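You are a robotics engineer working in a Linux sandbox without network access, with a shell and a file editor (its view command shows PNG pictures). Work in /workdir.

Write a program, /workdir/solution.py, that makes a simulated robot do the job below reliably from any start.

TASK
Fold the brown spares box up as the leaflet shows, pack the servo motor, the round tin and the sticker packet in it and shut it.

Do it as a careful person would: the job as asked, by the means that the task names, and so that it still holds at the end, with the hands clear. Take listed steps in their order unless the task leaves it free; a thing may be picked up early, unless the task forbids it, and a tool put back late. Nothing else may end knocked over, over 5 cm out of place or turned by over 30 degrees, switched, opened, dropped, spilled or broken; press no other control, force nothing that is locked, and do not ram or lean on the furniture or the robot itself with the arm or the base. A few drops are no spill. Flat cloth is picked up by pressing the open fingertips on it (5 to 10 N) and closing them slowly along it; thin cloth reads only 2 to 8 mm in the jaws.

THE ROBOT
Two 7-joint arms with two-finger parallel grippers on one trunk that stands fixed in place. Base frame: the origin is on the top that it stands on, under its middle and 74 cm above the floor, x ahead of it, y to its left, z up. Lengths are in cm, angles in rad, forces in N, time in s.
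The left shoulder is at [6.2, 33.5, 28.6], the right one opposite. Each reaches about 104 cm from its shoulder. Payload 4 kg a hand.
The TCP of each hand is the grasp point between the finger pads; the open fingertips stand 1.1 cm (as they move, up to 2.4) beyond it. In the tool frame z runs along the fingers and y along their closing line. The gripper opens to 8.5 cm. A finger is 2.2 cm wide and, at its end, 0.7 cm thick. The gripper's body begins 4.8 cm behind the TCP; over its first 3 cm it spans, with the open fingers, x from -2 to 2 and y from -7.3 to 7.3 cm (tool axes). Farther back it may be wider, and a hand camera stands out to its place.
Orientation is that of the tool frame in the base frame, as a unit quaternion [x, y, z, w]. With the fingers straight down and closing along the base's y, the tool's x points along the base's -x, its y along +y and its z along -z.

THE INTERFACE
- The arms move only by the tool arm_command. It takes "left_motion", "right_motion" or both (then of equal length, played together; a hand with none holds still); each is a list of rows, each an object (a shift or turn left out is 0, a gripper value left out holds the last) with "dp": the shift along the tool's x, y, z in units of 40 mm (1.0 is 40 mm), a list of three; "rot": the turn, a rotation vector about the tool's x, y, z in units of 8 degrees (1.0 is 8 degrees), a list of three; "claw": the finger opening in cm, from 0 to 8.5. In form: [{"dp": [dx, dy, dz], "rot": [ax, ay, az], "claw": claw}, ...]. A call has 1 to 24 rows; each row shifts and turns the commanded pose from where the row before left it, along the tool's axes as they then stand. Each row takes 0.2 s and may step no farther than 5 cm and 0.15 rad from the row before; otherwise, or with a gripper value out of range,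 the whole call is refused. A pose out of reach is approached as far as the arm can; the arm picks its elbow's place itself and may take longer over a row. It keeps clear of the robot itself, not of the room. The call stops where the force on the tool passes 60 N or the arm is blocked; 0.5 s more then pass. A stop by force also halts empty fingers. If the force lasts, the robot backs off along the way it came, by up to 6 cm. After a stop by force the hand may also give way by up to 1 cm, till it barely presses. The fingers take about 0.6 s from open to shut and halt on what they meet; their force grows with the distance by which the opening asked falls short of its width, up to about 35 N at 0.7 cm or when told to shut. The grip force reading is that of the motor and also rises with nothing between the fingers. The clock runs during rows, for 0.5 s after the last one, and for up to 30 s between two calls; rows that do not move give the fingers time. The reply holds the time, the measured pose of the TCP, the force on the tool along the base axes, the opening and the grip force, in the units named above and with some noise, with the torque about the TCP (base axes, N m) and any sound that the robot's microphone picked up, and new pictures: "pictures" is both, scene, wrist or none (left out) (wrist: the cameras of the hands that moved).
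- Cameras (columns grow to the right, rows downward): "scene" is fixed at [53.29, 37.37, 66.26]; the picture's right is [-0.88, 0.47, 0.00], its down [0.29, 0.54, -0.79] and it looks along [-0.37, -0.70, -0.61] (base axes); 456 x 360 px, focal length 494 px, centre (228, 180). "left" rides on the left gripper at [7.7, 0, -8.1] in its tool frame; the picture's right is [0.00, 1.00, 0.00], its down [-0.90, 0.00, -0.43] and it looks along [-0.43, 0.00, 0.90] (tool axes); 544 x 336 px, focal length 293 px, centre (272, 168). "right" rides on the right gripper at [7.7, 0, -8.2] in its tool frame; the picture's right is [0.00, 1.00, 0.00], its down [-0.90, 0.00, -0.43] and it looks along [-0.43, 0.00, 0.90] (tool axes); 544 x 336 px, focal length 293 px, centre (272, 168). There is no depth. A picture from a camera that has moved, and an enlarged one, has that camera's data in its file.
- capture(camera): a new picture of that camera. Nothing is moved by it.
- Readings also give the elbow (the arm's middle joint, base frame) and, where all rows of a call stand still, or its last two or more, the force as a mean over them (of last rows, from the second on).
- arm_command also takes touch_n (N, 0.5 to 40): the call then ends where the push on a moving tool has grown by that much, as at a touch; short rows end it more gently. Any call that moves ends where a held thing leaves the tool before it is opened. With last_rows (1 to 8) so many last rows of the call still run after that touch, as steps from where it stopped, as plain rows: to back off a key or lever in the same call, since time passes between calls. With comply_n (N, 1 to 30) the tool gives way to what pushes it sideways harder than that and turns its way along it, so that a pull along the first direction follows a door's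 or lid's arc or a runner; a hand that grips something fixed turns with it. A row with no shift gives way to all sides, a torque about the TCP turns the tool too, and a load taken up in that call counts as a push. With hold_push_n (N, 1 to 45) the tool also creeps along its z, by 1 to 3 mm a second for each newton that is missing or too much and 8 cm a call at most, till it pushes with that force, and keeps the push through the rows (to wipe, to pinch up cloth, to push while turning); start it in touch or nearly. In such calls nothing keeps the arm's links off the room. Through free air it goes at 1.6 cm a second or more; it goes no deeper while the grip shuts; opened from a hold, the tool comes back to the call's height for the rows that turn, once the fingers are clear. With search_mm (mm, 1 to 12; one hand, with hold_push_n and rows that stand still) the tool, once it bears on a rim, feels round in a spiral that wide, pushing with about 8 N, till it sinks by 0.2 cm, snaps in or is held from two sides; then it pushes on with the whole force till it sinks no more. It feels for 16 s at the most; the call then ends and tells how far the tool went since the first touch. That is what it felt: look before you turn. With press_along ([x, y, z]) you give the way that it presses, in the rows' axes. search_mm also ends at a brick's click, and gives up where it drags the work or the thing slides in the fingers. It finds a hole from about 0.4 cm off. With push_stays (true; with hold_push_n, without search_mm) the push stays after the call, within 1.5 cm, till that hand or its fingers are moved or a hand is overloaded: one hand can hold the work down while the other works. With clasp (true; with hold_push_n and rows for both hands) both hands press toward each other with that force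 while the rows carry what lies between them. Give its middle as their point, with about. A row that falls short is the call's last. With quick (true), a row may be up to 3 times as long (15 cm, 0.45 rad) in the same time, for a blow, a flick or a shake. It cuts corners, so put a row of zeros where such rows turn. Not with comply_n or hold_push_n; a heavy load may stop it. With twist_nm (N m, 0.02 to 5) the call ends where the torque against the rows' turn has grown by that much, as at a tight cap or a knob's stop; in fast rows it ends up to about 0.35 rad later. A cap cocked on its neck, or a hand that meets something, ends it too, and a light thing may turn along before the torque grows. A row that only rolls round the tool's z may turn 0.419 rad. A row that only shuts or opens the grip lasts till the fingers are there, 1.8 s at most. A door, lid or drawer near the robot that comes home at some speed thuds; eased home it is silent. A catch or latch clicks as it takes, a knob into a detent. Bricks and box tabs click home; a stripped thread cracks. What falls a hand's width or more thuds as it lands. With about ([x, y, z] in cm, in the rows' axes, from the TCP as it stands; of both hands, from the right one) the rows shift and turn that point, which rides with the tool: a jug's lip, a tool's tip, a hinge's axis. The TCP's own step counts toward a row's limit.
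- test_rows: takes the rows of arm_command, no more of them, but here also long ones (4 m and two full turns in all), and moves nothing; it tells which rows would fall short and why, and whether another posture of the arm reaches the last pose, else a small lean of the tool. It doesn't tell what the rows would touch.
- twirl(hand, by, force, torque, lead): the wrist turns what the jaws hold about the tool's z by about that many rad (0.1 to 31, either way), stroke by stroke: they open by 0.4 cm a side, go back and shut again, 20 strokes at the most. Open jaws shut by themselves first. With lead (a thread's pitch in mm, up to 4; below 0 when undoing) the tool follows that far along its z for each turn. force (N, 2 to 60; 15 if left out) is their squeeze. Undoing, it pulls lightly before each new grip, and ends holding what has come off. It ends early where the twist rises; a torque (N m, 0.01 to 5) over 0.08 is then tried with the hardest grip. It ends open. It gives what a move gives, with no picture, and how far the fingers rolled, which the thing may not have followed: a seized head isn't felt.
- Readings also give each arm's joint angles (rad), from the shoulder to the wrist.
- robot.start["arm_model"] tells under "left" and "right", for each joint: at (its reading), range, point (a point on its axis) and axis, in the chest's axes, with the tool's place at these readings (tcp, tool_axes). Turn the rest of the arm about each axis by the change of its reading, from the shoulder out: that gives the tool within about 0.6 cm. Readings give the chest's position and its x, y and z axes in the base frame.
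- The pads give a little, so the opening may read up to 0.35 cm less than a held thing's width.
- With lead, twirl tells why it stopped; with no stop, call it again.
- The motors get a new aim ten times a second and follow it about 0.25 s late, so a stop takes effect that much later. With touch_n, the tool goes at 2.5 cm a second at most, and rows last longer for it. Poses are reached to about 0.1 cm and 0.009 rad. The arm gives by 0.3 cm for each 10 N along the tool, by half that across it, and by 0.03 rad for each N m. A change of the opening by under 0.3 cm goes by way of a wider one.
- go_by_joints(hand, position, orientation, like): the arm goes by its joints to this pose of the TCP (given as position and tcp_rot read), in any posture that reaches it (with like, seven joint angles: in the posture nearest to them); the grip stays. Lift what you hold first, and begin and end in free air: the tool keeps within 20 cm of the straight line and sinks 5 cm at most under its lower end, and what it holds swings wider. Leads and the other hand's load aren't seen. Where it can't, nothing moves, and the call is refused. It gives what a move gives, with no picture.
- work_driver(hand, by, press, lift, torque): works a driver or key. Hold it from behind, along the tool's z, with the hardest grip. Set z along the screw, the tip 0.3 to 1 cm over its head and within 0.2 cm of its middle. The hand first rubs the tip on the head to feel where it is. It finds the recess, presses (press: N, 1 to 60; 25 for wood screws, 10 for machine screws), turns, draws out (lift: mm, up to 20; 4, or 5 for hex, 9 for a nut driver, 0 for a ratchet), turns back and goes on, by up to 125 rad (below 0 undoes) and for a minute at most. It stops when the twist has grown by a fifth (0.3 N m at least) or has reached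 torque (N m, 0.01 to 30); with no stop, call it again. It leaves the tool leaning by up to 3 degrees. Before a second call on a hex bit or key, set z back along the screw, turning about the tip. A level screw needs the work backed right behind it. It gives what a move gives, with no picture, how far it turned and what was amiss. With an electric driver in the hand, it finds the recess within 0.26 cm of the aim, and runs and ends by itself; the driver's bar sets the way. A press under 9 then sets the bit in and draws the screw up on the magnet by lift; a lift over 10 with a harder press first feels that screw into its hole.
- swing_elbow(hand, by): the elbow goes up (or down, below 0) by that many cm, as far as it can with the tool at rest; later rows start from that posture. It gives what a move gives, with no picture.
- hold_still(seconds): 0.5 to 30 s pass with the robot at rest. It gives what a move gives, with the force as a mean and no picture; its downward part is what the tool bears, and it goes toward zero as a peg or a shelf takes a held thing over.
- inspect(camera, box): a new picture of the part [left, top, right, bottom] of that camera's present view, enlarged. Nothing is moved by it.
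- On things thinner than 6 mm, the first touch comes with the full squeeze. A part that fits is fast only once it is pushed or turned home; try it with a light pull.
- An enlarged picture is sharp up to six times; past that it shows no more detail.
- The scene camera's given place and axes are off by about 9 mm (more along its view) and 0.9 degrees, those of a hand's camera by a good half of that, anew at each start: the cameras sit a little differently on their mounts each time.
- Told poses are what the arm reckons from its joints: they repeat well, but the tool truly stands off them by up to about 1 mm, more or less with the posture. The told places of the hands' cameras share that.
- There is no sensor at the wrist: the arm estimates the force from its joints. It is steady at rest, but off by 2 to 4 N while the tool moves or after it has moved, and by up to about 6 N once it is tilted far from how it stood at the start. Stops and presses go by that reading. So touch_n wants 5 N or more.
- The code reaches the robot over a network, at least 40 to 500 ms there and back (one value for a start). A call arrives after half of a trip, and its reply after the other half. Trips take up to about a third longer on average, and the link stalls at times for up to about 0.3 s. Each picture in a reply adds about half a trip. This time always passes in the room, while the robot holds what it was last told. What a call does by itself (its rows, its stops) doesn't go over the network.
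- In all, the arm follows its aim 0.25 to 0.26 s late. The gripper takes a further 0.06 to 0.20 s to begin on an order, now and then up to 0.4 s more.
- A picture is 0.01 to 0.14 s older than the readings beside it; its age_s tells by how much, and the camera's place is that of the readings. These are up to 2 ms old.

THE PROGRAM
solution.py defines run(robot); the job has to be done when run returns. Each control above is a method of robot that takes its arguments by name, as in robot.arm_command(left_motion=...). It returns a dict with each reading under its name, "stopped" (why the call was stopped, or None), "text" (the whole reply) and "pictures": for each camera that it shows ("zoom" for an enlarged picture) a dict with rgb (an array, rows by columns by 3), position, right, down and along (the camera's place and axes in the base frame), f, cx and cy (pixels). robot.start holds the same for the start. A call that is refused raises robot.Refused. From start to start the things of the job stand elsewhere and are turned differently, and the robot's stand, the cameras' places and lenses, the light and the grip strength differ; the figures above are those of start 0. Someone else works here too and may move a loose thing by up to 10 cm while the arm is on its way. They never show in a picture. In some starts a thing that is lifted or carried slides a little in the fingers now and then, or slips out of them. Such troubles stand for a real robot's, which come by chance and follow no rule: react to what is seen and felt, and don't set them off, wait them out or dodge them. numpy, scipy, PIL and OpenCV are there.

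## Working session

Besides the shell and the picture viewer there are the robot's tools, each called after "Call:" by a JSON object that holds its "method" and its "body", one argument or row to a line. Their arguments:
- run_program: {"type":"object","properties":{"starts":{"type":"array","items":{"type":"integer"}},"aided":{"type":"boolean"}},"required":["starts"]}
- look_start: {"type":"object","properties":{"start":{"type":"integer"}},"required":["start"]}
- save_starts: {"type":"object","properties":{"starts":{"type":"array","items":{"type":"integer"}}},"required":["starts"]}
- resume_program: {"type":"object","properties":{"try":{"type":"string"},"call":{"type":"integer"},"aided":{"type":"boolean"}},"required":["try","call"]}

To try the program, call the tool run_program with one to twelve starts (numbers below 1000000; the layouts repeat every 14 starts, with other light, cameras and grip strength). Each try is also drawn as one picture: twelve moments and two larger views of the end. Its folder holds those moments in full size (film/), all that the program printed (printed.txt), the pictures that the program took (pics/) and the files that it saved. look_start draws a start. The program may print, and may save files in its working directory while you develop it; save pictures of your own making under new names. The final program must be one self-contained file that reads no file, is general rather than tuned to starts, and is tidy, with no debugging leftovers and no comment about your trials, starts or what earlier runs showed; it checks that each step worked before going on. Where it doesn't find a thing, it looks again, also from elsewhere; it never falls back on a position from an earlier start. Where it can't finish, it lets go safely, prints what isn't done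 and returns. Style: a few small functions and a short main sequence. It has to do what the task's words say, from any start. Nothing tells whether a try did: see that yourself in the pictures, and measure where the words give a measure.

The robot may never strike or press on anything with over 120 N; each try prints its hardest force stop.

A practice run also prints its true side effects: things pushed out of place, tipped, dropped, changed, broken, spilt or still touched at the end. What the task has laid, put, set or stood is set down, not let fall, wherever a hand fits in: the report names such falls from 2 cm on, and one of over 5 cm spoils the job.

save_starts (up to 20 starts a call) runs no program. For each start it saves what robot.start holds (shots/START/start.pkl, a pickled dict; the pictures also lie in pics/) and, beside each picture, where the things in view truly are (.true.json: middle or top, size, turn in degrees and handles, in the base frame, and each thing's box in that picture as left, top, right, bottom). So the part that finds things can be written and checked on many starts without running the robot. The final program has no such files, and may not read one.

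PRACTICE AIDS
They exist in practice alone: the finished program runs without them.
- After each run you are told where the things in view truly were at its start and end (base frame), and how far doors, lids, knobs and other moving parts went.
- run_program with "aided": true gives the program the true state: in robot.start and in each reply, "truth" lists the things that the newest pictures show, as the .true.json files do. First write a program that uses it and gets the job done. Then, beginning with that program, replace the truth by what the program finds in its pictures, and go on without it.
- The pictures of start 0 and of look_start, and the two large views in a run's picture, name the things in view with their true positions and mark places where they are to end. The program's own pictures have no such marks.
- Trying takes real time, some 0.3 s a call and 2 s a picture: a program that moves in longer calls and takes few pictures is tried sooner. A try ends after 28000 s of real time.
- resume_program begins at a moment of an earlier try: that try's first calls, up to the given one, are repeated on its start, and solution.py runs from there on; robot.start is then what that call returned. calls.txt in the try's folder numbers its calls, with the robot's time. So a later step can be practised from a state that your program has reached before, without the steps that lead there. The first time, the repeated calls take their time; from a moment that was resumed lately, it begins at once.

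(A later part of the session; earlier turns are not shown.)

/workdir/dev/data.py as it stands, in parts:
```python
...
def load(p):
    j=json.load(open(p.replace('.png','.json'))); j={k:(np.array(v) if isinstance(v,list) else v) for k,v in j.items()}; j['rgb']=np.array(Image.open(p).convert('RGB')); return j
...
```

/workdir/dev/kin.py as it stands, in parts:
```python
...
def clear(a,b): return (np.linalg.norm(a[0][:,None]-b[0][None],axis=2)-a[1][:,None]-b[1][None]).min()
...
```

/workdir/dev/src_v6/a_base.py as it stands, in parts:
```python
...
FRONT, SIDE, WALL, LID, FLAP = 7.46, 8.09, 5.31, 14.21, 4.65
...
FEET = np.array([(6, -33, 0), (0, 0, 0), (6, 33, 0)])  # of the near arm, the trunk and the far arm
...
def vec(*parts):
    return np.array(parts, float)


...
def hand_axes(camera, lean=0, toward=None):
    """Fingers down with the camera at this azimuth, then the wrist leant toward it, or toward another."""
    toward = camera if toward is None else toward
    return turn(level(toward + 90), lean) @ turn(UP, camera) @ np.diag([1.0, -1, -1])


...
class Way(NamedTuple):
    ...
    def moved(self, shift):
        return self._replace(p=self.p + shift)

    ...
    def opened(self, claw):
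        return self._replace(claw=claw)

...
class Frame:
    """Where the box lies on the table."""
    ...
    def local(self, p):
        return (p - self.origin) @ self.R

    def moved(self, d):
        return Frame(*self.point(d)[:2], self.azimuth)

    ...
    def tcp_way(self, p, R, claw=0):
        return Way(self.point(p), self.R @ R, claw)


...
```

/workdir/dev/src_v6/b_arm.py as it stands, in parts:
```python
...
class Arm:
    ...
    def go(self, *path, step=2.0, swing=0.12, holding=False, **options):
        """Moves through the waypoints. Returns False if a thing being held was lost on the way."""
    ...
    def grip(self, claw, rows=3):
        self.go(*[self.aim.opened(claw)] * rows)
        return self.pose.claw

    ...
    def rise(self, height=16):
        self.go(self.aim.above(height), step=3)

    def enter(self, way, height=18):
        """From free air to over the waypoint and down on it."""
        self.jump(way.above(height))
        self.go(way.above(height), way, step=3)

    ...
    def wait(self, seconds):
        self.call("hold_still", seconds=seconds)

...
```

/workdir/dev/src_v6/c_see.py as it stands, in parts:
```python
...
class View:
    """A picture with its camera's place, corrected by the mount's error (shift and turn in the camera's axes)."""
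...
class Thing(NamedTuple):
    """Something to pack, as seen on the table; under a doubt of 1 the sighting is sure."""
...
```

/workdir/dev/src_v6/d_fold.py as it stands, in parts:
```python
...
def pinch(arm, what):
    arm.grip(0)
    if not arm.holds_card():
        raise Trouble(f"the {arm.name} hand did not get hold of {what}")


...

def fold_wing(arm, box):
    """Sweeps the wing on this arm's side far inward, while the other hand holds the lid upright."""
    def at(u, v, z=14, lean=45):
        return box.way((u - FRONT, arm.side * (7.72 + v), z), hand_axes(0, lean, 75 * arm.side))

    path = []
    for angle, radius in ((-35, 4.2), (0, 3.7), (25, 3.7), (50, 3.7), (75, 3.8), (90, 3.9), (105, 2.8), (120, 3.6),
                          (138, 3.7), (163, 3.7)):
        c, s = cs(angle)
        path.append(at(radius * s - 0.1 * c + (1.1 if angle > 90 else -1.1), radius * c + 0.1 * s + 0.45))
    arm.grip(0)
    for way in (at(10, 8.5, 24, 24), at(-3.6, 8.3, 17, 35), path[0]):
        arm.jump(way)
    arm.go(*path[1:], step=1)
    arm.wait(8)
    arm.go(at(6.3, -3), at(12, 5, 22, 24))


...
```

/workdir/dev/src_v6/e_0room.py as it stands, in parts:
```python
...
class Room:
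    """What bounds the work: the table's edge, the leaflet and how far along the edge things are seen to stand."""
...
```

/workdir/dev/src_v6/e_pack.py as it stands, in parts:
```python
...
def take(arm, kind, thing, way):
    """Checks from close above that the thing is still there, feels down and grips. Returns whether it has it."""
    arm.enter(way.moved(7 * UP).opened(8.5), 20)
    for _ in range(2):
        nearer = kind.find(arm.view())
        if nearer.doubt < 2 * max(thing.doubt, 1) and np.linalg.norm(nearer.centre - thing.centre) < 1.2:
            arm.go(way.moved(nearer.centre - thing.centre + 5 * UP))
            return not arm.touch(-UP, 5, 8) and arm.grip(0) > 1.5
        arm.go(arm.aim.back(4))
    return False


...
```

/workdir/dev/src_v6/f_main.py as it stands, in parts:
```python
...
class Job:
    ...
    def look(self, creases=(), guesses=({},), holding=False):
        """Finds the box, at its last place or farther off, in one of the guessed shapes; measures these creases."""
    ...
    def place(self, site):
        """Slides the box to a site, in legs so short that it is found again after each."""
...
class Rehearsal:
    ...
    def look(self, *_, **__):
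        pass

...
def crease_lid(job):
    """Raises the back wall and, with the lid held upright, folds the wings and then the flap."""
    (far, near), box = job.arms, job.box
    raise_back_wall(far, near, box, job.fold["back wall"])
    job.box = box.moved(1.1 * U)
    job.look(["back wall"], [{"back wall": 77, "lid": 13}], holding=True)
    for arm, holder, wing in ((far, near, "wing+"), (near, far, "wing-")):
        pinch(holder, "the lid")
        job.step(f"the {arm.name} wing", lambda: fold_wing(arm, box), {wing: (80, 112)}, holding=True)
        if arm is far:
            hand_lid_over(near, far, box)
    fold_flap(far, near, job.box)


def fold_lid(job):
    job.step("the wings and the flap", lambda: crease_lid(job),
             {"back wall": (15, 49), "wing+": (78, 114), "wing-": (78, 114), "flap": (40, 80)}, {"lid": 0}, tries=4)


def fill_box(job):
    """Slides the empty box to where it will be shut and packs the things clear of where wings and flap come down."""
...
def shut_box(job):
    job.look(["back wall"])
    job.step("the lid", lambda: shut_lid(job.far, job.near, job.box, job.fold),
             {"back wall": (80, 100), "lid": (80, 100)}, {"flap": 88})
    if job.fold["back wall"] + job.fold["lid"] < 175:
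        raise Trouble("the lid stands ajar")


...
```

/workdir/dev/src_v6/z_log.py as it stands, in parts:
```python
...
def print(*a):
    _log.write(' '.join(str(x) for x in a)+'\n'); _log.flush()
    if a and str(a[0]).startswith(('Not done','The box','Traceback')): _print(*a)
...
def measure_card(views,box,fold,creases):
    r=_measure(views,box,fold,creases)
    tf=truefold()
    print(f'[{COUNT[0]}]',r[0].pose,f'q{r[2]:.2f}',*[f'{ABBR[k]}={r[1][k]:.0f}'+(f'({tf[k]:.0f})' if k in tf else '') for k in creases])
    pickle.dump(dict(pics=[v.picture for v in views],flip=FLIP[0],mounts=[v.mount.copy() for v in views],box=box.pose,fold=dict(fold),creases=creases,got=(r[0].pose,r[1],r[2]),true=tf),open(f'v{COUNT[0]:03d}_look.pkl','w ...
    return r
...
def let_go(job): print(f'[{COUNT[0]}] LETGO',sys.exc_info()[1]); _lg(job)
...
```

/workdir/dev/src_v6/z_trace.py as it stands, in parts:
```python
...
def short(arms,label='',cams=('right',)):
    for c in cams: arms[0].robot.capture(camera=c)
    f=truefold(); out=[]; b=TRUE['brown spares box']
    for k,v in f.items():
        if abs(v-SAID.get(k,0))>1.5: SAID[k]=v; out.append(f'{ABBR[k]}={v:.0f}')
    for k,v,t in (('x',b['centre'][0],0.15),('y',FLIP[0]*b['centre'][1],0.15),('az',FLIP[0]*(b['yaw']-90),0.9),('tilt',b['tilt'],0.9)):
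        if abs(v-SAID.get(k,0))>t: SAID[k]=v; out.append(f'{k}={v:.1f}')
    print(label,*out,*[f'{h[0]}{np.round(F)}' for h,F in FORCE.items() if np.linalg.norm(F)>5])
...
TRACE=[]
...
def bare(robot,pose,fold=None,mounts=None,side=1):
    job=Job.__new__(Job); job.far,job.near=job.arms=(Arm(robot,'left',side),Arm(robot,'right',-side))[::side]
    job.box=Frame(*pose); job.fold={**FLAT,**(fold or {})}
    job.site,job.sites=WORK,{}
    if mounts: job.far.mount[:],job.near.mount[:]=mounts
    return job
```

View /workdir/pics/m.png

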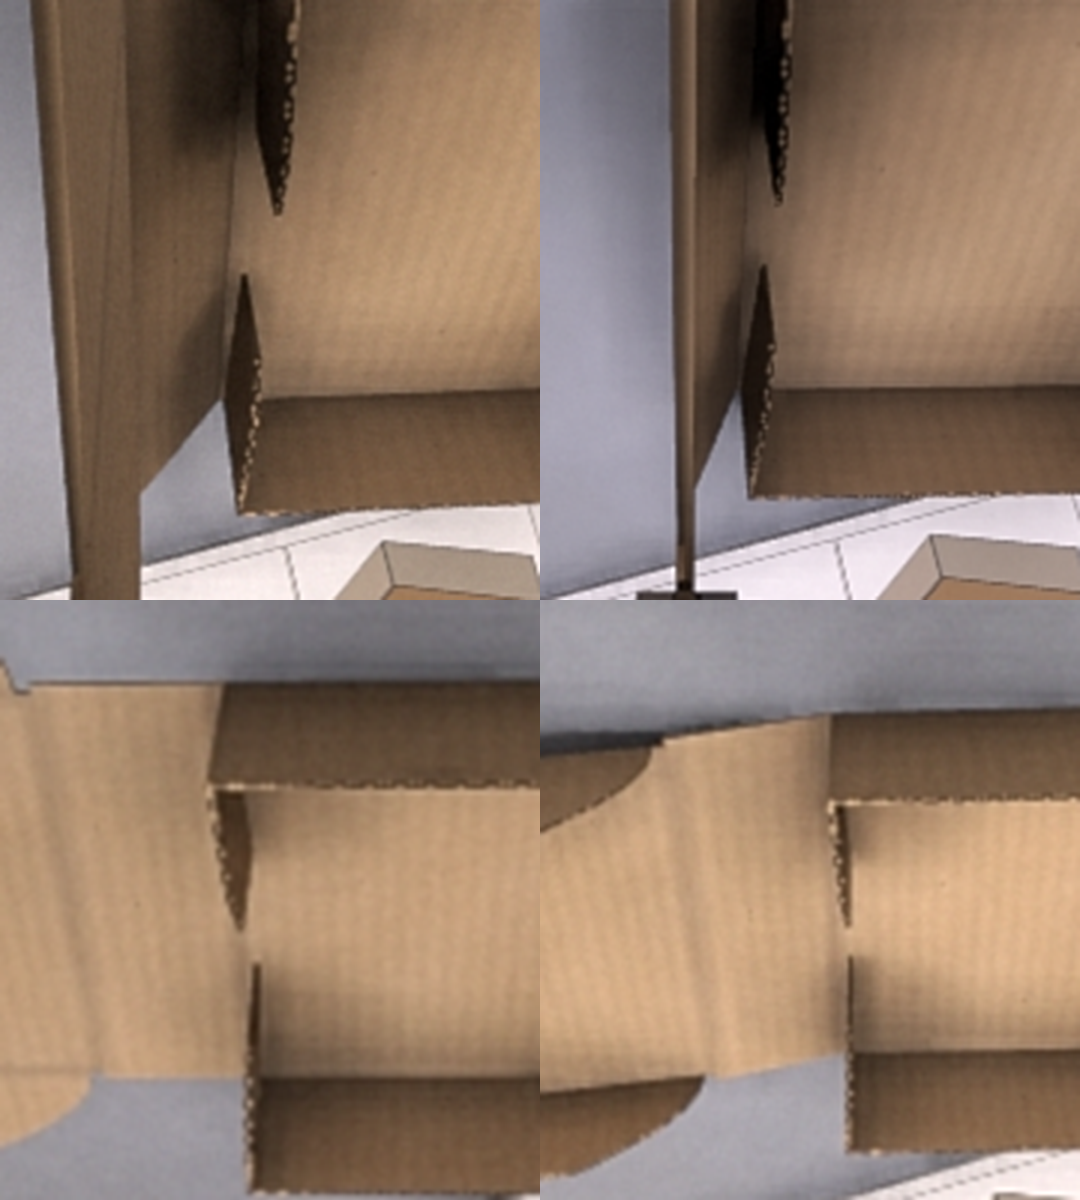

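```bash
cd /workdir; python3 - <<'E'
import glob,re,numpy as np
for f in sorted(glob.glob('runs/*/log.txt')):
    L=open(f).read().split('\n'); prev=None; out=None
    for i,l in enumerate(L):
        m=re.match(r'\[(\d+)\] \[\s*(\S+)\s+(\S+)\s+(\S+?)\s*\] q(\S+)(.*)',l)
        if not m: continue
        p=np.array([float(x) for x in m.groups()[1:4]]); rest=m.group(6)
        if out is None and re.match(r' BW=\d+(\(\d+\))?$',rest) and prev is not None:
            a=np.radians(prev[2]); d=(p-prev)[:2]@[np.cos(a),np.sin(a)]
            out=f'{f[5:-8]:16} d={d:.1f}{rest} q{m.group(5)}'
        elif out and 'FL=' in rest:
            out+=' ->'+rest; break
        prev=p
    if out and '->' in out: print(out)
E
```

```text
045_start16      d=1.1 BW=76 q0.88 -> BW=30 FL=60
049_start19      d=1.1 BW=75 q0.88 -> BW=30 FL=61
049_start20      d=1.4 BW=74 q0.90 -> BW=31 FL=61
049_start23      d=1.0 BW=78 q0.88 -> BW=31 FL=61
049_start26      d=1.0 BW=77 q0.85 -> BW=31 FL=61
049_start29      d=1.5 BW=73 q0.81 -> BW=31 FL=61
052_start28      d=0.2 BW=89(76) q0.88 -> BW=31(32) W+=95(96) W-=93(96) FL=61(60)
053_start17      d=1.2 BW=76 q0.91 -> BW=31 W+=94 W-=91 FL=60
053_start21      d=1.3 BW=77 q0.93 -> BW=31 W+=91 W-=95 FL=61
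053_start24      d=1.2 BW=67 q0.79 -> BW=31 W+=94 W-=95 FL=61
053_start25      d=1.3 BW=76 q0.88 -> BW=31 W+=90 W-=95 FL=61
053_start27      d=1.4 BW=75 q0.84 -> BW=31 W+=91 W-=92 FL=61
053_start42      d=1.2 BW=73 q0.99 -> BW=31 W+=91 W-=93 FL=61
065_start30      d=1.4 BW=72 q0.78 -> BW=30 W+=96 W-=91 FL=62
065_start33      d=1.6 BW=73 q0.91 -> BW=30 W+=95 W-=91 FL=61
065_start35      d=1.3 BW=68 q0.81 -> BW=30 W+=93 W-=95 FL=62
065_start40      d=1.2 BW=76 q0.97 -> BW=31 W+=93 W-=94 FL=61
065_start43      d=1.1 BW=76 q0.91 -> BW=31 W+=95 W-=91 FL=60
066_start106     d=2.1 BW=62 q0.82 -> BW=66 W+=-6 W-=-27 FL=66
066_start49      d=1.5 BW=71 q0.97 -> BW=30 W+=93 W-=94 FL=63
066_start51      d=1.5 BW=70 q0.87 -> BW=29 W+=92 W-=95 FL=63
066_start54      d=1.4 BW=72 q0.99 -> BW=31 W+=96 W-=92 FL=61
070_start120     d=1.8 BW=69 q0.84 -> BW=30 W+=94 W-=96 FL=63
070_start134     d=1.8 BW=70 q0.93 -> BW=49 W+=-25 W-=-13 FL=86
070_start148     d=1.1 BW=77 q0.80 -> BW=32 W+=95 W-=95 FL=61
070_start44      d=0.9 BW=71 q0.77 -> BW=31 W+=93 W-=93 FL=61
070_start46      d=1.3 BW=75 q0.94 -> BW=31 W+=91 W-=92 FL=61
070_start47      d=1.2 BW=75 q0.91 -> BW=30 W+=91 W-=95 FL=61
070_start63      d=0.9 BW=70 q0.97 -> BW=31 W+=94 W-=93 FL=61
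078_start200     d=1.1 BW=73 q0.81 -> BW=31 W+=94 W-=91 FL=61
078_start201     d=1.4 BW=75 q0.93 -> BW=31 W+=94 W-=90 FL=61
078_start202     d=1.2 BW=75 q0.81 -> BW=30 W+=94 W-=92 FL=61
078_start203     d=1.8 BW=72 q0.94 -> BW=30 W+=93 W-=94 FL=62
078_start204     d=1.6 BW=72 q0.93 -> BW=31 W+=95 W-=95 FL=63
078_start205     d=1.4 BW=79 q0.77 -> BW=31 W+=97 W-=92 FL=62
078_start206     d=1.0 BW=77 q0.82 -> BW=31 W+=93 W-=94 FL=61
078_start207     d=1.7 BW=68 q0.99 -> BW=30 W+=94 W-=94 FL=62
078_start212     d=1.7 BW=67 q0.77 -> BW=30 W+=95 W-=92 FL=63
078_start213     d=1.4 BW=76 q0.84 -> BW=31 W+=95 W-=93 FL=60
078_start218     d=3.1 BW=58 q0.79 -> BW=9 W+=90 W-=89 FL=58
078_start232     d=1.0 BW=70 q0.95 -> BW=32 W+=93 W-=93 FL=61
```

```bash
cd /workdir; python3 - <<'E'
import re
p='src/d_fold.py'; s=open(p).read()
s=s.replace('''def fold_wing(arm, box):''','''def draw_under_lid(arm, box, goal):
    """Draws a tray that has slid forward back under the held lid and gives the back wall's crease time to set."""
    start, end = (place.tcp_way((2, arm.side * SIDE, 4.3), hand_axes(0)) for place in (box, goal))
    arm.enter(start.opened(4))
    pinch(arm, "the side")
    arm.go(end, step=1)
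    arm.wait(10)
    arm.grip(3)
    arm.rise()


def fold_wing(arm, box):''')
open(p,'w').write(s)
p='src/f_main.py'; s=open(p).read()
s=s.replace('''    job.box = box.moved(1.1 * U)
    job.look(["back wall"], [{"back wall": 77, "lid": 13}], holding=True)
''','''    for _ in range(2):
        job.box = box.moved(1.1 * U)
        job.look(["back wall"], [{"back wall": 77, "lid": 13}], holding=True)
        if box.local(job.box.origin)[0] < 2.1:
            break
        draw_under_lid(far, job.box, box)
''')
s=s.replace('{"back wall": (15, 49), "wing+"','{"back wall": (6, 56), "wing+"')
open(p,'w').write(s)
E
python3 dev/state.py runs/078_start218/v344_look.pkl; cat dev/mk.sh
```

```text
STATE= ([33.013, -22.563, -15.637], {'front wall': 91.3, 'wall top': 90.0, 'inner wall': 90.0, 'back wall': 0.0, 'lid': 0.0, 'flap': 0.0, 'side+': 91.8, 'front ear+': 84.7, 'back ear+': 90.2, 'wing+': 0.0, 'side-': 89.7, 'front ear-': 85.6, 'back ear-': 92.2, 'wing-': 0.0}, [[-0.216, 0.291, -0.286, -0.086, 0.307, -0.123], [0.622, -0.031, 0.954, 0.309, -0.075, 0.127]])
#!/bin/bash
cd /workdir; python3 - "$@" <<'PY'
import sys
open('solution.py','w').write('\n\n\n'.join(open(f).read().strip('\n') for f in sys.argv[1:])+'\n')
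PY
python3 -m py_compile solution.py
```

```bash
cd /workdir; python3 - <<'E'
p='src/f_main.py'; s=open(p).read()
a=s.index('    (far, near), box = job.arms, job.box\n    raise_back_wall'); b=s.index('    for arm, holder, wing in')
s=s[:a]+'''    def tray_slid():
        job.box = box.moved(1.1 * U)
        job.look(["back wall"], [{"back wall": 77, "lid": 13}], holding=True)
        return box.local(job.box.origin)[0] > 2.1

    (far, near), box = job.arms, job.box
    raise_back_wall(far, near, box, job.fold["back wall"])
    draws = 0
    while tray_slid() and (draws := draws + 1) < 3:
        draw_under_lid(far, job.box, box)
'''+s[b:]
s=s.replace('''    def tray_slid():
        job.box = box.moved(1.1 * U)
        job.look(["back wall"], [{"back wall": 77, "lid": 13}], holding=True)
        return box.local(job.box.origin)[0] > 2.1
''','''    def find_tray():
        job.box = box.moved(1.1 * U)
        job.look(["back wall"], [{"back wall": 77, "lid": 13}], holding=True)
''').replace('''    draws = 0
    while tray_slid() and (draws := draws + 1) < 3:
        draw_under_lid(far, job.box, box)
''','''    find_tray()
    if box.local(job.box.origin)[0] > 2.1:
        draw_under_lid(far, job.box, box)
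        find_tray()
''').replace('(6, 56)','(6, 49)')
open(p,'w').write(s)
E
sed -n '/^def crease_lid/,/^def fill_box/p' src/f_main.py
cat > src/z_x.py <<'E'
STATE= ([33.013, -22.563, -15.637], {'front wall': 91.3, 'wall top': 90.0, 'inner wall': 90.0, 'back wall': 0.0, 'lid': 0.0, 'flap': 0.0, 'side+': 91.8, 'front ear+': 84.7, 'back ear+': 90.2, 'wing+': 0.0, 'side-': 89.7, 'front ear-': 85.6, 'back ear-': 92.2, 'wing-': 0.0}, [[-0.216, 0.291, -0.286, -0.086, 0.307, -0.123], [0.622, -0.031, 0.954, 0.309, -0.075, 0.127]])
SKIP_DRAW=False
def _run(robot):
    global raise_back_wall, draw_under_lid, fold_flap, swing_lid, tuck_flap
    job=bare(robot,*STATE,side=-1); far,near=job.arms
    near.aim=near.aim.opened(0)
    job.room=Room.__new__(Room); job.room.edge=Frame(61,-16.5,-44.6); job.room.leaflet=Frame(34,6.7,-131)
    job.things={n:Thing(vec(x,y,0),a,0.3) for n,x,y,a in (('servo motor',20.9,-41.5,160),('round tin',23,-49.8,0),('sticker packet',54.4,-14.6,21))}
    job.room.ends=np.sort(job.room.edge.local(np.array([*FEET,vec(20.9,-41.5,0),vec(42.2,-27.8,0),job.room.leaflet.origin]))[:,1])[[0,-1]]
    job.site=job.box; job.sites={'the lid':Frame(38.5,-23.5,4.4)}
    real=raise_back_wall
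    def first(*a):
        global raise_back_wall
        raise_back_wall=real; short(job.arms,'start',('scene',))
    raise_back_wall=first
    def traced(f,cams=('scene',)):
        def g(*a):
            TRACE[:]=cams
            try: return f(*a)
            finally: TRACE.clear(); short(job.arms,'after '+f.__name__,cams)
        return g
    draw_under_lid=(lambda *a:None) if SKIP_DRAW else traced(draw_under_lid)
    fold_flap=traced(fold_flap)
    try:
        fold_lid(job); fill_box(job); shut_box(job); print('The box is done')
    except Trouble as t:
        job.let_go(); print('Not done',t)
E
dev/mk.sh src/[a-f]_*.py src/z_log.py src/z_trace.py src/z_x.py
```

```text
def crease_lid(job):
    """Raises the back wall and, with the lid held upright, folds the wings and then the flap."""
    def find_tray():
        job.box = box.moved(1.1 * U)
        job.look(["back wall"], [{"back wall": 77, "lid": 13}], holding=True)

    (far, near), box = job.arms, job.box
    raise_back_wall(far, near, box, job.fold["back wall"])
    find_tray()
    if box.local(job.box.origin)[0] > 2.1:
        draw_under_lid(far, job.box, box)
        find_tray()
    for arm, holder, wing in ((far, near, "wing+"), (near, far, "wing-")):
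        pinch(holder, "the lid")
        job.step(f"the {arm.name} wing", lambda: fold_wing(arm, box), {wing: (80, 112)}, holding=True)
        if arm is far:
            hand_lid_over(near, far, box)
    fold_flap(far, near, job.box)


def fold_lid(job):
    job.step("the wings and the flap", lambda: crease_lid(job),
             {"back wall": (6, 49), "wing+": (78, 114), "wing-": (78, 114), "flap": (40, 80)}, {"lid": 0}, tries=4)


def fill_box(job):
```

Call:
{"method": "resume_program", "body": {
  "try": "078_start218",
  "call": 359,
  "aided": true
}}

```text
start 218: the program ran to its end; ended at 1211 s after 188 calls; force stops 0; side effects: none; picture: runs/079_start218/film.png
truly, at the start (base frame, cm): brown spares box middle [19.9, 16.3, 0.1], turned 140.0 degrees; servo motor middle [20.5, 42.2, 1.0], turned 19.0 degrees; brown spares box inside top [19.8, 16.2, 0.2], turned 140.0 degrees; round tin middle [42.2, 27.6, 1.0], turned 11.0 degrees; sticker packet middle [34.4, 35.1, 0.9], turned 19.0 degrees; leaflet middle [34.3, -7.0, 13.8], turned -139.0 degrees; brown spares box left side middle [28.1, 9.4, 0.1], turned to -0.0 degrees (shut 90.0, open 0.0); brown spares box left front ear middle [34.6, 17.1, 0.1], turned to -0.0 degrees (shut 90.0, open 0.0); brown spares box left back ear middle [21.6, 1.7, 0.1], turned to 0.0 degrees (shut 90.0, open 0.0); brown spares box front wall middle [26.4, 24.0, 0.1], turned to -0.0 degrees (shut 90.0, open 0.0); brown spares box wall top middle [28.3, 26.2, 0.1], turned to -0.0 degrees (shut 90.0, open 0.0); brown spares box back wall middle [13.4, 8.6, 0.1], turned to -0.0 degrees (shut 90.0, open 0.0); brown spares box left lid wing middle [14.3, -5.5, 0.1], turned to 0.0 degrees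 (shut 90.0, open 0.0); brown spares box inner wall middle [30.1, 28.4, 0.1], turned to -0.0 degrees (shut 90.0, open 0.0); brown spares box lid middle [7.1, 1.1, 0.1], turned to 0.0 degrees (shut 90.0, open 0.0); brown spares box right side middle [11.7, 23.2, 0.1], turned to -0.0 degrees (shut 90.0, open 0.0)
truly, at the end (base frame, cm): leaflet middle [34.3, -6.9, 13.8], turned -139.0 degrees; brown spares box right lid wing middle [39.5, 31.2, 3.3], turned to 92.0 degrees (shut 90.0, open 0.0); brown spares box left lid wing middle [38.3, 16.0, 3.3], turned to 93.1 degrees (shut 90.0, open 0.0); brown spares box right side middle [39.7, 31.6, 2.8], turned to 89.6 degrees (shut 90.0, open 0.0); brown spares box left side middle [38.5, 15.5, 2.8], turned to 89.4 degrees (shut 90.0, open 0.0); brown spares box lid middle [38.5, 23.6, 5.3], turned to 92.9 degrees (shut 90.0, open 0.0); brown spares box back wall middle [31.6, 24.1, 2.8], turned to 87.8 degrees (shut 90.0, open 0.0); brown spares box wall top middle [46.3, 23.0, 5.4], turned to 92.0 degrees (shut 90.0, open 0.0); brown spares box inner wall middle [46.0, 23.0, 2.8], turned to 87.2 degrees (shut 90.0, open 0.0); brown spares box front wall middle [46.6, 23.0, 2.8], turned to 89.5 degrees (shut 90.0, open 0.0)
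truly, parts that move: brown spares box left side turns from 90 (shut) to 0 (open) degrees: -0 at the start, -0 to 147 on the way, 89.4 at the end; brown spares box left front ear turns from 90 (shut) to 0 (open) degrees: -0 at the start, -22.3 to 157.4 on the way, 89.6 at the end; brown spares box left back ear turns from 90 (shut) to 0 (open) degrees: 0 at the start, -22.2 to 159.3 on the way, 89.5 at the end; brown spares box front wall turns from 90 (shut) to 0 (open) degrees: -0 at the start, -0.6 to 90.5 on the way, 89.5 at the end; brown spares box wall top turns from 90 (shut) to 0 (open) degrees: -0 at the start, -0 to 93.2 on the way, 92 at the end; brown spares box back wall turns from 90 (shut) to 0 (open) degrees: -0 at the start, -3.1 to 90.5 on the way, 87.8 at the end; brown spares box left lid wing turns from 90 (shut) to 0 (open) degrees: 0 at the start, 0 to 158.8 on the way, 93.1 at the end; brown spares box inner wall turns from 90 (shut) to 0 (open) degrees: -0 at the start, -0 to 135.2 on the way, 87.2 at the end
The box is done
```

```bash
cd /workdir; cat runs/079_start218/log.txt | cut -c1-160
```

```text
start S-=90 S+=90 FE+=90 BE-=94 BE+=93 WT=92 BW=55 LID=33 x=35.7 y=-23.4 az=-16.0 tilt=3.0
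[5] [ 36.2 -23.3 -13.5] q0.67 BW=60(55)
[5] [ 32.7 -22.3 -15.6] q0.23 BW=75(55)
0 o4.0/4.0 e[ 0.1 -0.   0. ] FW=90 IW=87
1 o4.0/4.0 e[ 0.  -0.1  0. ]
rz4.3o0.2 BW=52 LID=34 x=35.9 y=-23.2 az=-15.0
rz4.2o0.2 BW=77 LID=15 FL=-3 x=33.3 y=-22.6 tilt=1.0
rz4.3o3.0 BW=71 LID=19 FL=-0 x=34.5 y=-23.0 az=-16.0 tilt=0.0
rz16.0o3.0
after draw_under_lid
[22] [ 34.5 -22.9 -15.9] q0.84 BW=72(71)
[32] [ 34.9 -23.2 -15.9] q0.78 W+=94(94)
[32] [ 34.9 -23.2 -15.9] q0.78 W+=94(94)
[32] [ 34.9 -23.2 -15.9] q0.78 W+=94(94)
[32] [ 35.  -23.2 -15.9] q0.76 W+=97(94)
[32] [ 35.  -23.2 -15.9] q0.76 W+=98(94)
[32] [ 35.  -23.2 -15.9] q0.74 W+=100(94)
[47] [ 35.1 -23.4 -16.3] q0.83 W-=91(92)
0 o0.0/0.0 e[-0.   0.   0.1] FE-=90 BW=64 LID=25 W-=92 W+=94 x=35.0 y=-23.2 tilt=1.0
1 o0.0/0.0 e[-0.  -0.1 -0. ]
lz2.7o0.0 BW=69 LID=20 tilt=0.0 l[-2.  1. 17.]
rz20.3o1.2 BW=67 l[-2.  1. 17.]
0 o1.2/1.2 e[-0.1 -0.  -0. ] BW=70 LID=26 l[-2.  1. 17.]
1 o1.2/1.2 e[-0.1  0.   0. ] l[-2.  1. 16.]
rz23.3o0.2 BW=71 FL=-7 l[-2.  1. 16.]
0 o0.2/0.0 e[-0.1 -0.  -0.1] BW=60 FL=8 l[-2.  1. 17.]
1 o0.2/0.0 e[-0.1 -0.  -0.1] BW=49 FL=25 l[-2.  0. 16.]
2 o0.2/0.0 e[-0.1 -0.  -0. ] LID=22 FL=44 l[-2.  1. 16.]
3 o0.2/0.0 e[-0.1  0.  -0.1] LID=20 FL=61 l[-2.  1. 16.]
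4 o0.2/0.0 e[-0.  0. -0.] LID=14 FL=79 l[-2.  0. 16.]
5 o0.2/0.0 e[0. 0. 0.] LID=8 FL=93 l[-1. -1. 16.]
6 o0.2/0.0 e[0.1 0.  0. ] LID=4 FL=105 l[-2. -2. 15.]
0 o0.2/0.0 e[-0.1  0.   0. ] LID=2 FL=86 l[-1. -1. 16.]
1 o0.2/0.0 e[-0.1  0.1  0.1] FL=66 l[-0. -0. 18.]
rz14.0o3.0 LID=-3 FL=60 l[-1. -0. 15.]
0 o3.0/3.0 e[0.  0.1 0. ] BW=30 l[-1. -0. 15.]
1 o3.0/3.0 e[-0.  0. -0.] l[-1. -0. 15.]
lz15.5o0.0
after fold_flap
[97] [ 35.2 -23.4 -16.4] q0.93 BW=27(30) W+=94(94) W-=91(92) FL=59(59)
shift
[109] [ 38.6 -23.6   4. ] q0.92
[110] servo mot [ 20.7 -41.8] 160 d0.6
[113] servo mot [ 20.8 -41.9] 158 d0.4
[121] servo mot [ 32.4 -39. ] 169 d0.5
[124] servo mot [ 32.4 -38.9] 169 d0.3
[132] servo mot [ 35.3 -26.7] 14 d0.6
[133] round tin [ 23.1 -49.2] 0 d0.3
[136] round tin [ 23.  -49.8] 0 d0.2
[144] round tin [ 41.1 -23.5] 0 d0.2
[145] sticker p [0. 0.] 0 dinf
[148] sticker p [ 54.3 -14.6] 22 d0.2
[151] sticker p [ 54.4 -14.6] 22 d0.1
[159] sticker p [ 35.  -20.9] 6 d0.1
[163] [ 38.7 -23.9   4.2] q0.92 BW=26(30)
[171] left hand out of reach, approached as far as the arm can: row 13 (row 13: joint 6 at its end (1 is at the shoulder); short by 0.7 cm and 0.017 rad)
[188] [ 39.2 -23.7   4.1] q1.00 BW=86(88) LID=92(93)
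The box is done
```

View /workdir/runs/079_start218/film.png

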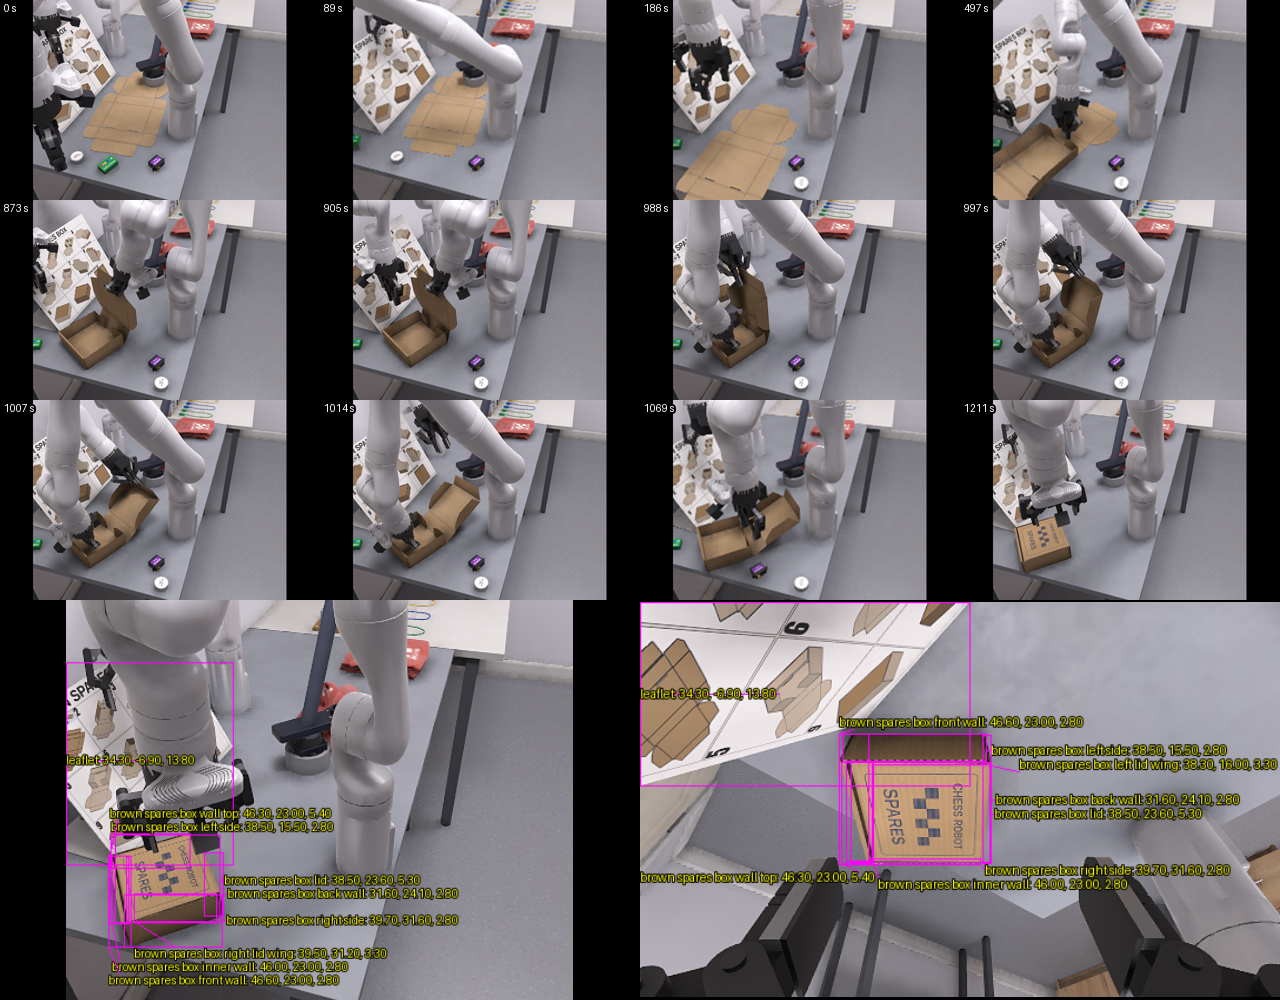

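```bash
cd /workdir; cat > dev/p9.py <<'E'
import sys,glob,pickle,numpy as np
exec('\n'.join(open(f).read() for f in sorted(glob.glob('src/[a-f]_*.py'))))
np.set_printoptions(precision=1,suppress=True)
from multiprocessing import Pool
def one(f):
    D=pickle.load(open(f,'rb'))
    if list(D['creases'])!=['back wall'] or abs(D['fold']['lid']-13)>0.01 or D['fold']['wing+']: return
    views=[View(p,m,vec(1,D['flip'],1)) for p,m in zip(D['pics'],D['mounts'])]
    site=Frame(*D['box']); out=f[5:30]
    for g in ({'back wall':77,'lid':13},{'back wall':57,'lid':33}):
        b,fo,q=measure_card(views,site,{**D['fold'],**g},['back wall'])
        out+=f" | {b.pose} BW={fo['back wall']:.0f} L={fo['lid']:.0f} q{q:.2f}"
    return out
if __name__=='__main__':
    fs=sorted(glob.glob('runs/07[089]_*/v*_look.pkl'))
    for r in Pool(4).map(one,fs):
        if r: print(r)
E
timeout 500 python3 dev/p9.py; sed -i 's/SKIP_DRAW=False/SKIP_DRAW=True/; s/fold_flap=traced(fold_flap)/swing_lid=traced(swing_lid); tuck_flap=traced(tuck_flap)/' src/z_x.py; dev/mk.sh src/[a-f]_*.py src/z_log.py src/z_trace.py src/z_x.py
```

```text
070_start120/v381_look.pk | [ 35.9 -21.  -12.5] BW=69 L=21 q0.84 | [ 35.9 -21.  -12.5] BW=69 L=21 q0.84
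070_start134/v384_look.pk | [ 39.3 -22.   -1.8] BW=70 L=20 q0.93 | [ 39.3 -22.   -1.8] BW=69 L=20 q0.93
070_start134/v424_look.pk | [ 39.3 -22.3  -1. ] BW=72 L=17 q0.76 | [ 39.2 -22.3  -1. ] BW=64 L=29 q0.80
070_start148/v355_look.pk | [ 35.1 -21.4  -9.6] BW=65 L=27 q0.69 | [ 35.1 -21.4  -9.8] BW=61 L=32 q0.70
070_start44/v238_look.pkl | [ 36.2 -17.1   1.6] BW=76 L=15 q0.88 | [ 36.3 -17.1   2.5] BW=55 L=42 q0.64
070_start46/v262_look.pkl | [ 36.  -16.2   1.1] BW=75 L=16 q0.94 | [ 36.2 -16.3   2.4] BW=71 L=20 q0.74
070_start47/v252_look.pkl | [ 36.7 -17.2  -1.6] BW=75 L=16 q0.91 | [ 37.2 -17.2  -1.6] BW=70 L=21 q0.88
070_start63/v264_look.pkl | [ 36.3 -16.9  -0.4] BW=70 L=23 q0.97 | [ 36.3 -16.9  -0.7] BW=77 L=13 q0.91
078_start200/v263_look.pk | [ 36.2 -16.5  -1.5] BW=73 L=19 q0.82 | [ 36.3 -16.5  -1.2] BW=72 L=21 q0.81
078_start201/v263_look.pk | [ 36.2 -16.1   1.3] BW=75 L=16 q0.93 | [ 36.2 -16.1   1.3] BW=74 L=16 q0.94
078_start202/v262_look.pk | [ 36.7 -16.6  -0.5] BW=75 L=16 q0.80 | [ 36.8 -16.6  -0.5] BW=75 L=16 q0.80
078_start203/v264_look.pk | [ 37.4 -16.8   1.9] BW=72 L=17 q0.94 | [ 37.4 -16.8   1.9] BW=72 L=17 q0.94
078_start204/v357_look.pk | [ 34.5 -23.1 -15.3] BW=72 L=17 q0.93 | [ 34.5 -23.1 -15. ] BW=67 L=25 q0.98
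078_start205/v264_look.pk | [ 36.2 -13.    0.3] BW=73 L=18 q0.59 | [ 36.4 -12.1   0.4] BW=70 L=20 q0.50
078_start206/v268_look.pk | [ 35.7 -15.9   0.6] BW=77 L=12 q0.82 | [ 35.8 -15.9   0.6] BW=77 L=11 q0.84
078_start207/v262_look.pk | [ 36.4 -16.2  -0.2] BW=68 L=24 q0.99 | [ 36.4 -16.2  -0.4] BW=68 L=25 q0.78
078_start212/v252_look.pk | [ 37.2 -16.4  -2.2] BW=68 L=23 q0.72 | [ 37.2 -16.4  -2. ] BW=57 L=37 q0.82
078_start213/v263_look.pk | [ 36.8 -16.7   0.4] BW=76 L=13 q0.84 | [ 36.8 -16.7   0.4] BW=75 L=14 q0.84
078_start218/v361_look.pk | [ 32.8 -22.3 -15.8] BW=76 L=15 q0.09 | [ 36.1 -23.2 -14.7] BW=58 L=29 q0.74
078_start232/v372_look.pk | [ 33.9 -22.5 -14.6] BW=70 L=22 q0.95 | [ 33.9 -22.5 -14.6] BW=70 L=22 q0.95
079_start218/v005_look.pk | [ 32.7 -22.3 -15.6] BW=75 L=16 q0.23 | [ 36.2 -23.2 -13.9] BW=58 L=27 q0.62
079_start218/v022_look.pk | [ 34.5 -22.9 -15.9] BW=72 L=17 q0.84 | [ 34.5 -22.9 -15.9] BW=72 L=17 q0.84
```

Call:
{"method": "resume_program", "body": {
  "try": "078_start218",
  "call": 359,
  "aided": true
}}

```text
start 218: the program ran to its end; ended at 1271 s after 263 calls; force stops 0; side effects: none; picture: runs/080_start218/film.png
truly, at the start (base frame, cm): brown spares box middle [19.9, 16.3, 0.1], turned 140.0 degrees; servo motor middle [20.5, 42.2, 1.0], turned 19.0 degrees; brown spares box inside top [19.8, 16.2, 0.2], turned 140.0 degrees; round tin middle [42.2, 27.6, 1.0], turned 11.0 degrees; sticker packet middle [34.4, 35.1, 0.9], turned 19.0 degrees; leaflet middle [34.3, -7.0, 13.8], turned -139.0 degrees; brown spares box left side middle [28.1, 9.4, 0.1], turned to -0.0 degrees (shut 90.0, open 0.0); brown spares box left front ear middle [34.6, 17.1, 0.1], turned to -0.0 degrees (shut 90.0, open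 0.0); brown spares box left back ear middle [21.6, 1.7, 0.1], turned to 0.0 degrees (shut 90.0, open 0.0); brown spares box front wall middle [26.4, 24.0, 0.1], turned to -0.0 degrees (shut 90.0, open 0.0); brown spares box wall top middle [28.3, 26.2, 0.1], turned to -0.0 degrees (shut 90.0, open 0.0); brown spares box back wall middle [13.4, 8.6, 0.1], turned to -0.0 degrees (shut 90.0, open 0.0); brown spares box left lid wing middle [14.3, -5.5, 0.1], turned to 0.0 degrees (shut 90.0, open 0.0); brown spares box inner wall middle [30.1, 28.4, 0.1], turned to -0.0 degrees (shut 90.0, open 0.0); brown spares box lid middle [7.1, 1.1, 0.1], turned to 0.0 degrees (shut 90.0, open 0.0); brown spares box right side middle [11.7, 23.2, 0.1], turned to -0.0 degrees (shut 90.0, open 0.0)
truly, at the end (base frame, cm): brown spares box middle [43.1, 25.1, 0.1], turned 90.0 degrees; servo motor middle [40.9, 28.2, 1.2], turned -13.0 degrees; brown spares box inside top [43.0, 25.1, 0.2], turned 90.0 degrees; round tin middle [45.4, 24.3, 1.2], turned 13.0 degrees; sticker packet middle [41.4, 21.1, 1.1], turned -10.0 degrees; leaflet middle [34.3, -6.9, 13.8], turned -139.0 degrees; brown spares box right lid wing middle [24.8, 32.8, 6.5], turned to 92.9 degrees (shut 90.0, open 0.0); brown spares box left lid wing middle [24.7, 17.5, 6.5], turned to 92.8 degrees (shut 90.0, open 0.0); brown spares box right side middle [43.1, 33.2, 2.8], turned to 89.5 degrees (shut 90.0, open 0.0); brown spares box right back ear middle [36.1, 30.4, 2.7], turned to 94.3 degrees (shut 90.0, open 0.0); brown spares box left back ear middle [36.0, 19.8, 2.8], turned to 93.5 degrees (shut 90.0, open 0.0); brown spares box left side middle [43.1, 17.0, 2.8], turned to 89.5 degrees (shut 90.0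, open 0.0); brown spares box lid flap middle [17.7, 25.2, 10.0], turned to 60.2 degrees (shut 90.0, open 0.0); brown spares box lid middle [24.1, 25.2, 4.5], turned to 13.7 degrees (shut 90.0, open 0.0); brown spares box wall top middle [50.3, 25.1, 5.4], turned to 91.7 degrees (shut 90.0, open 0.0); brown spares box back wall middle [33.0, 25.1, 0.7], turned to 13.3 degrees (shut 90.0, open 0.0)
truly, parts that move: brown spares box left side turns from 90 (shut) to 0 (open) degrees: -0 at the start, -0 to 89.5 on the way, 89.5 at the end; brown spares box left front ear turns from 90 (shut) to 0 (open) degrees: -0 at the start, -0 to 89.6 on the way, 89.6 at the end; brown spares box left back ear turns from 90 (shut) to 0 (open) degrees: 0 at the start, 0 to 115.7 on the way, 93.5 at the end; brown spares box front wall turns from 90 (shut) to 0 (open) degrees: -0 at the start, -0 to 90.5 on the way, 89.5 at the end; brown spares box wall top turns from 90 (shut) to 0 (open) degrees: -0 at the start, -0 to 92.5 on the way, 91.7 at the end; brown spares box back wall turns from 90 (shut) to 0 (open) degrees: -0 at the start, -0 to 62.8 on the way, 13.3 at the end; brown spares box left lid wing turns from 90 (shut) to 0 (open) degrees: 0 at the start, 0 to 158.7 on the way, 92.8 at the end; brown spares box inner wall turns from 90 (shut) to 0 (open) degrees: -0 at the start, -0 to 87.5 on the way, 87.5 at the end
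Not done a move of the left arm was refused: it found no way there; nothing moved
```

```bash
cd /workdir; cat runs/080_start218/log.txt | cut -c1-150 | head -120
```

```text
start S-=90 S+=90 BE-=94 BE+=93 WT=92 BW=55 LID=33 x=35.7 y=-23.4 az=-16.0 tilt=3.0
[5] [ 36.1 -23.3 -14.3] q0.69 BW=59(55)
[5] [ 32.9 -22.5 -12.2] q0.17 BW=77(55)
[7] [ 36.1 -23.2 -14.2] q0.70 BW=59(55)
[7] [ 32.3 -22.1 -15.7] q0.22 BW=76(55)
[17] [ 35.8 -23.5 -16.5] q0.73 W+=82(94)
[17] [ 35.8 -23.4 -16.4] q0.72 W+=92(94)
[17] [ 35.8 -23.5 -16.5] q0.73 W+=82(94)
[17] [ 35.8 -23.4 -16.4] q0.72 W+=92(94)
[17] [ 35.9 -23.5 -16.2] q0.72 W+=92(94)
[17] [ 35.9 -23.5 -16.3] q0.72 W+=97(94)
[32] [ 35.9 -23.6 -16.1] q0.78 W-=92(93)
[32] [ 35.9 -23.6 -16.1] q0.78 W-=92(93)
[32] [ 35.9 -23.6 -16.1] q0.78 W-=89(93)
[32] [ 35.9 -23.6 -16. ] q0.70 W-=91(93)
[32] [ 35.9 -23.6 -16. ] q0.77 W-=88(93)
[32] [ 35.9 -23.6 -15.9] q0.73 W-=93(93)
[51] [ 36.  -23.6 -16.3] q0.97 BW=15(19) W+=92(94) W-=89(93) FL=59(59)
shift
[63] [ 38.6 -23.6   3.9] q0.97
[64] servo mot [ 20.7 -41.8] 159 d0.5
[67] servo mot [ 20.8 -42. ] 162 d0.3
[75] servo mot [ 32.4 -38.9] 169 d0.4
[78] servo mot [ 32.5 -38.9] 169 d0.4
[86] servo mot [ 35.3 -26.9] 4 d0.4
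[87] round tin [ 23.1 -49.4] 0 d0.2
[90] round tin [ 23.  -49.9] 0 d0.2
[98] round tin [ 41.2 -23.6] 0 d0.2
[99] sticker p [0. 0.] 0 dinf
[102] sticker p [ 54.3 -14.6] 21 d0.2
[105] sticker p [ 54.4 -14.6] 22 d0.1
[113] sticker p [ 34.9 -21. ] 3 d0.1
[117] [ 39.  -24.    1.8] q0.97 BW=13(19)
0 o7.5/7.5 e[-0.  -0.   0.1] FE+=90 FW=90 IW=87 BW=19 LID=-7 W-=93 W+=94 FL=59 x=38.8 y=-23.9 az=2.0 tilt=0.0
1 o7.5/7.5 e[0.1 0.  0.1]
lz2.8o7.5
0 o8.5/8.5 e[ 0.  0. -0.]
1 o8.5/8.5 e[-0.  -0.1  0. ] BW=8 LID=-5 FL=67 x=39.1 az=1.0
0 o8.5/8.5 e[-0.1  0.  -0. ] LID=-7 W+=92 FL=90 r[-5. -0. -2.]
1 o8.5/8.5 e[-0.1  0.   0. ] BW=21 FL=101 r[-5. -2. -2.]
2 o8.5/8.5 e[-0.   0.   0.1] BW=11 LID=25 FL=99
3 o8.5/8.5 e[0.  0.1 0. ] LID=41 FL=90
4 o8.5/8.5 e[-0.   0.2  0. ] BW=19 LID=50 FL=85 y=-23.7 az=-0.0
5 o8.5/8.5 e[0.1 0.1 0.1] LID=56 FL=80 y=-24.0 az=2.0
6 o8.5/8.5 e[-0.   0.2 -0.1] LID=60 az=3.0
7 o8.5/8.5 e[0.  0.1 0.1] LID=64 FL=82 y=-24.2
8 o8.5/8.5 e[ 0.1  0.1 -0. ] LID=71
9 o8.5/8.5 e[ 0.   0.1 -0. ] LID=74 FL=91
10 o8.5/8.5 e[ 0.1  0.1 -0.1] BW=14 LID=14
0 o7.5/7.5 e[0. 0. 0.]
[154] left hand out of reach, approached as far as the arm can: row 10 (row 10: joint 6 at its end (1 is at the shoulder); short by 0.3 cm and 0.0 rad
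1 o7.5/7.5 e[ 0.1  0.3 -0.1]
0 o8.5/8.5 e[ 0.   0.2 -0. ]
1 o8.5/8.5 e[ 0.1  0.2 -0.1]
after swing_lid
rz12.2o8.5 FL=60
0 o6.2/6.2 e[ 0.   0.2 -0. ]
1 o6.2/6.2 e[ 0.   0.2 -0. ]
2 o6.2/6.2 e[ 0.   0.2 -0. ]
3 o5.8/5.8 e[-0.   0.2 -0. ]
4 o5.4/5.4 e[-0.   0.2 -0.1]
5 o4.9/4.9 e[ 0.   0.1 -0.1]
6 o4.3/4.3 e[0.  0.1 0. ]
7 o3.6/3.6 e[-0.   0.2 -0.1]
0 o3.6/3.6 e[ 0.1  0.2 -0.1]
1 o3.6/3.6 e[-0.   0.1 -0. ]
2 o4.1/4.1 e[-0.   0.1  0. ]
after tuck_flap
[198] [ 40.4 -24.2   2.3] q0.81 BW=5(14) LID=26(14)
[198] [ 40.3 -24.2   2.3] q0.81 BW=5(14) LID=26(14)
[198] [ 40.3 -24.2   2.4] q0.88 BW=9(14) LID=21(14)
0 o7.5/7.5 e[ 0.  -0.   0.1] x=40.1 y=-24.0 az=2.0
1 o7.5/7.5 e[-0.1  0.1  0. ]
lz2.8o7.5
0 o8.5/8.5 e[-0. -0. -0.]
1 o8.5/8.5 e[ 0.1 -0.1  0.1]
0 o8.5/8.5 e[ 0.1 -0.1  0.1] FL=75 x=40.4 az=3.0
1 o8.5/8.5 e[ 0.1 -0.1  0.1] BW=20 LID=19 FL=61
2 o8.5/8.5 e[ 0.1 -0.   0.1] BW=26 LID=26
3 o8.5/8.5 e[ 0.1 -0.   0.1] BW=31 LID=33
4 o8.5/8.5 e[ 0.  -0.   0.1] BW=38 LID=39
5 o8.5/8.5 e[ 0.  -0.   0.1] LID=46
6 o8.5/8.5 e[0.1 0.  0.1] LID=54
7 o8.5/8.5 e[-0.   0.   0.1] LID=59
8 o8.6/8.5 e[-0.3 -0.1  0.5] BE-=97 BE+=96 LID=62 x=40.6 y=-24.2 r[-7. -2.  3.]
9 o8.6/8.5 e[-1.3 -0.5  1.7] BE-=106 BE+=106 x=41.0 y=-24.4 tilt=1.0 l[11.  5. -3.] r[-18.  -6.  22.]
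[231] F right [-28.  -8.  34.] [41.9 23.1 18. ]
10 o8.6/8.5 e[-2.  -0.7  2.8] BE-=116 BE+=116 x=41.3 tilt=0.0 l[16.  5.  0.] r[-28.  -8.  34.]
[233] lost
0 o7.5/7.5 e[-0.1  0.1  0. ] LID=59 x=43.1 y=-25.1 az=1.0
[236] left hand out of reach, approached as far as the arm can: row 8 (row 8: joint 6 at its end (1 is at the shoulder); short by 1.7 cm and 0.017 rad
after swing_lid BW=60
[237] LETGO a pose is out of the left arm's reach
[241] left hand out of reach, approached as far as the arm can: row 1 (row 1: joint 6 at its end (1 is at the shoulder); short by 1.7 cm and 0.0 rad)
[247] [ 43.2 -25.3   0.1] q0.95 BW=9(13) LID=19(14)
refused go_by_joints it found no way there; nothing moved
after swing_lid BE-=94 BE+=94 BW=13 LID=14 az=-0.0
[248] LETGO a move of the left arm was refused: it found no way there; nothing moved
[258] [ 43.2 -25.3   0.1] q0.95 BW=9(13) LID=20(14)
[258] LETGO a move of the left arm was refused: it found no way there; nothing moved
Not done a move of the left arm was refused: it found no way there; nothing moved
```

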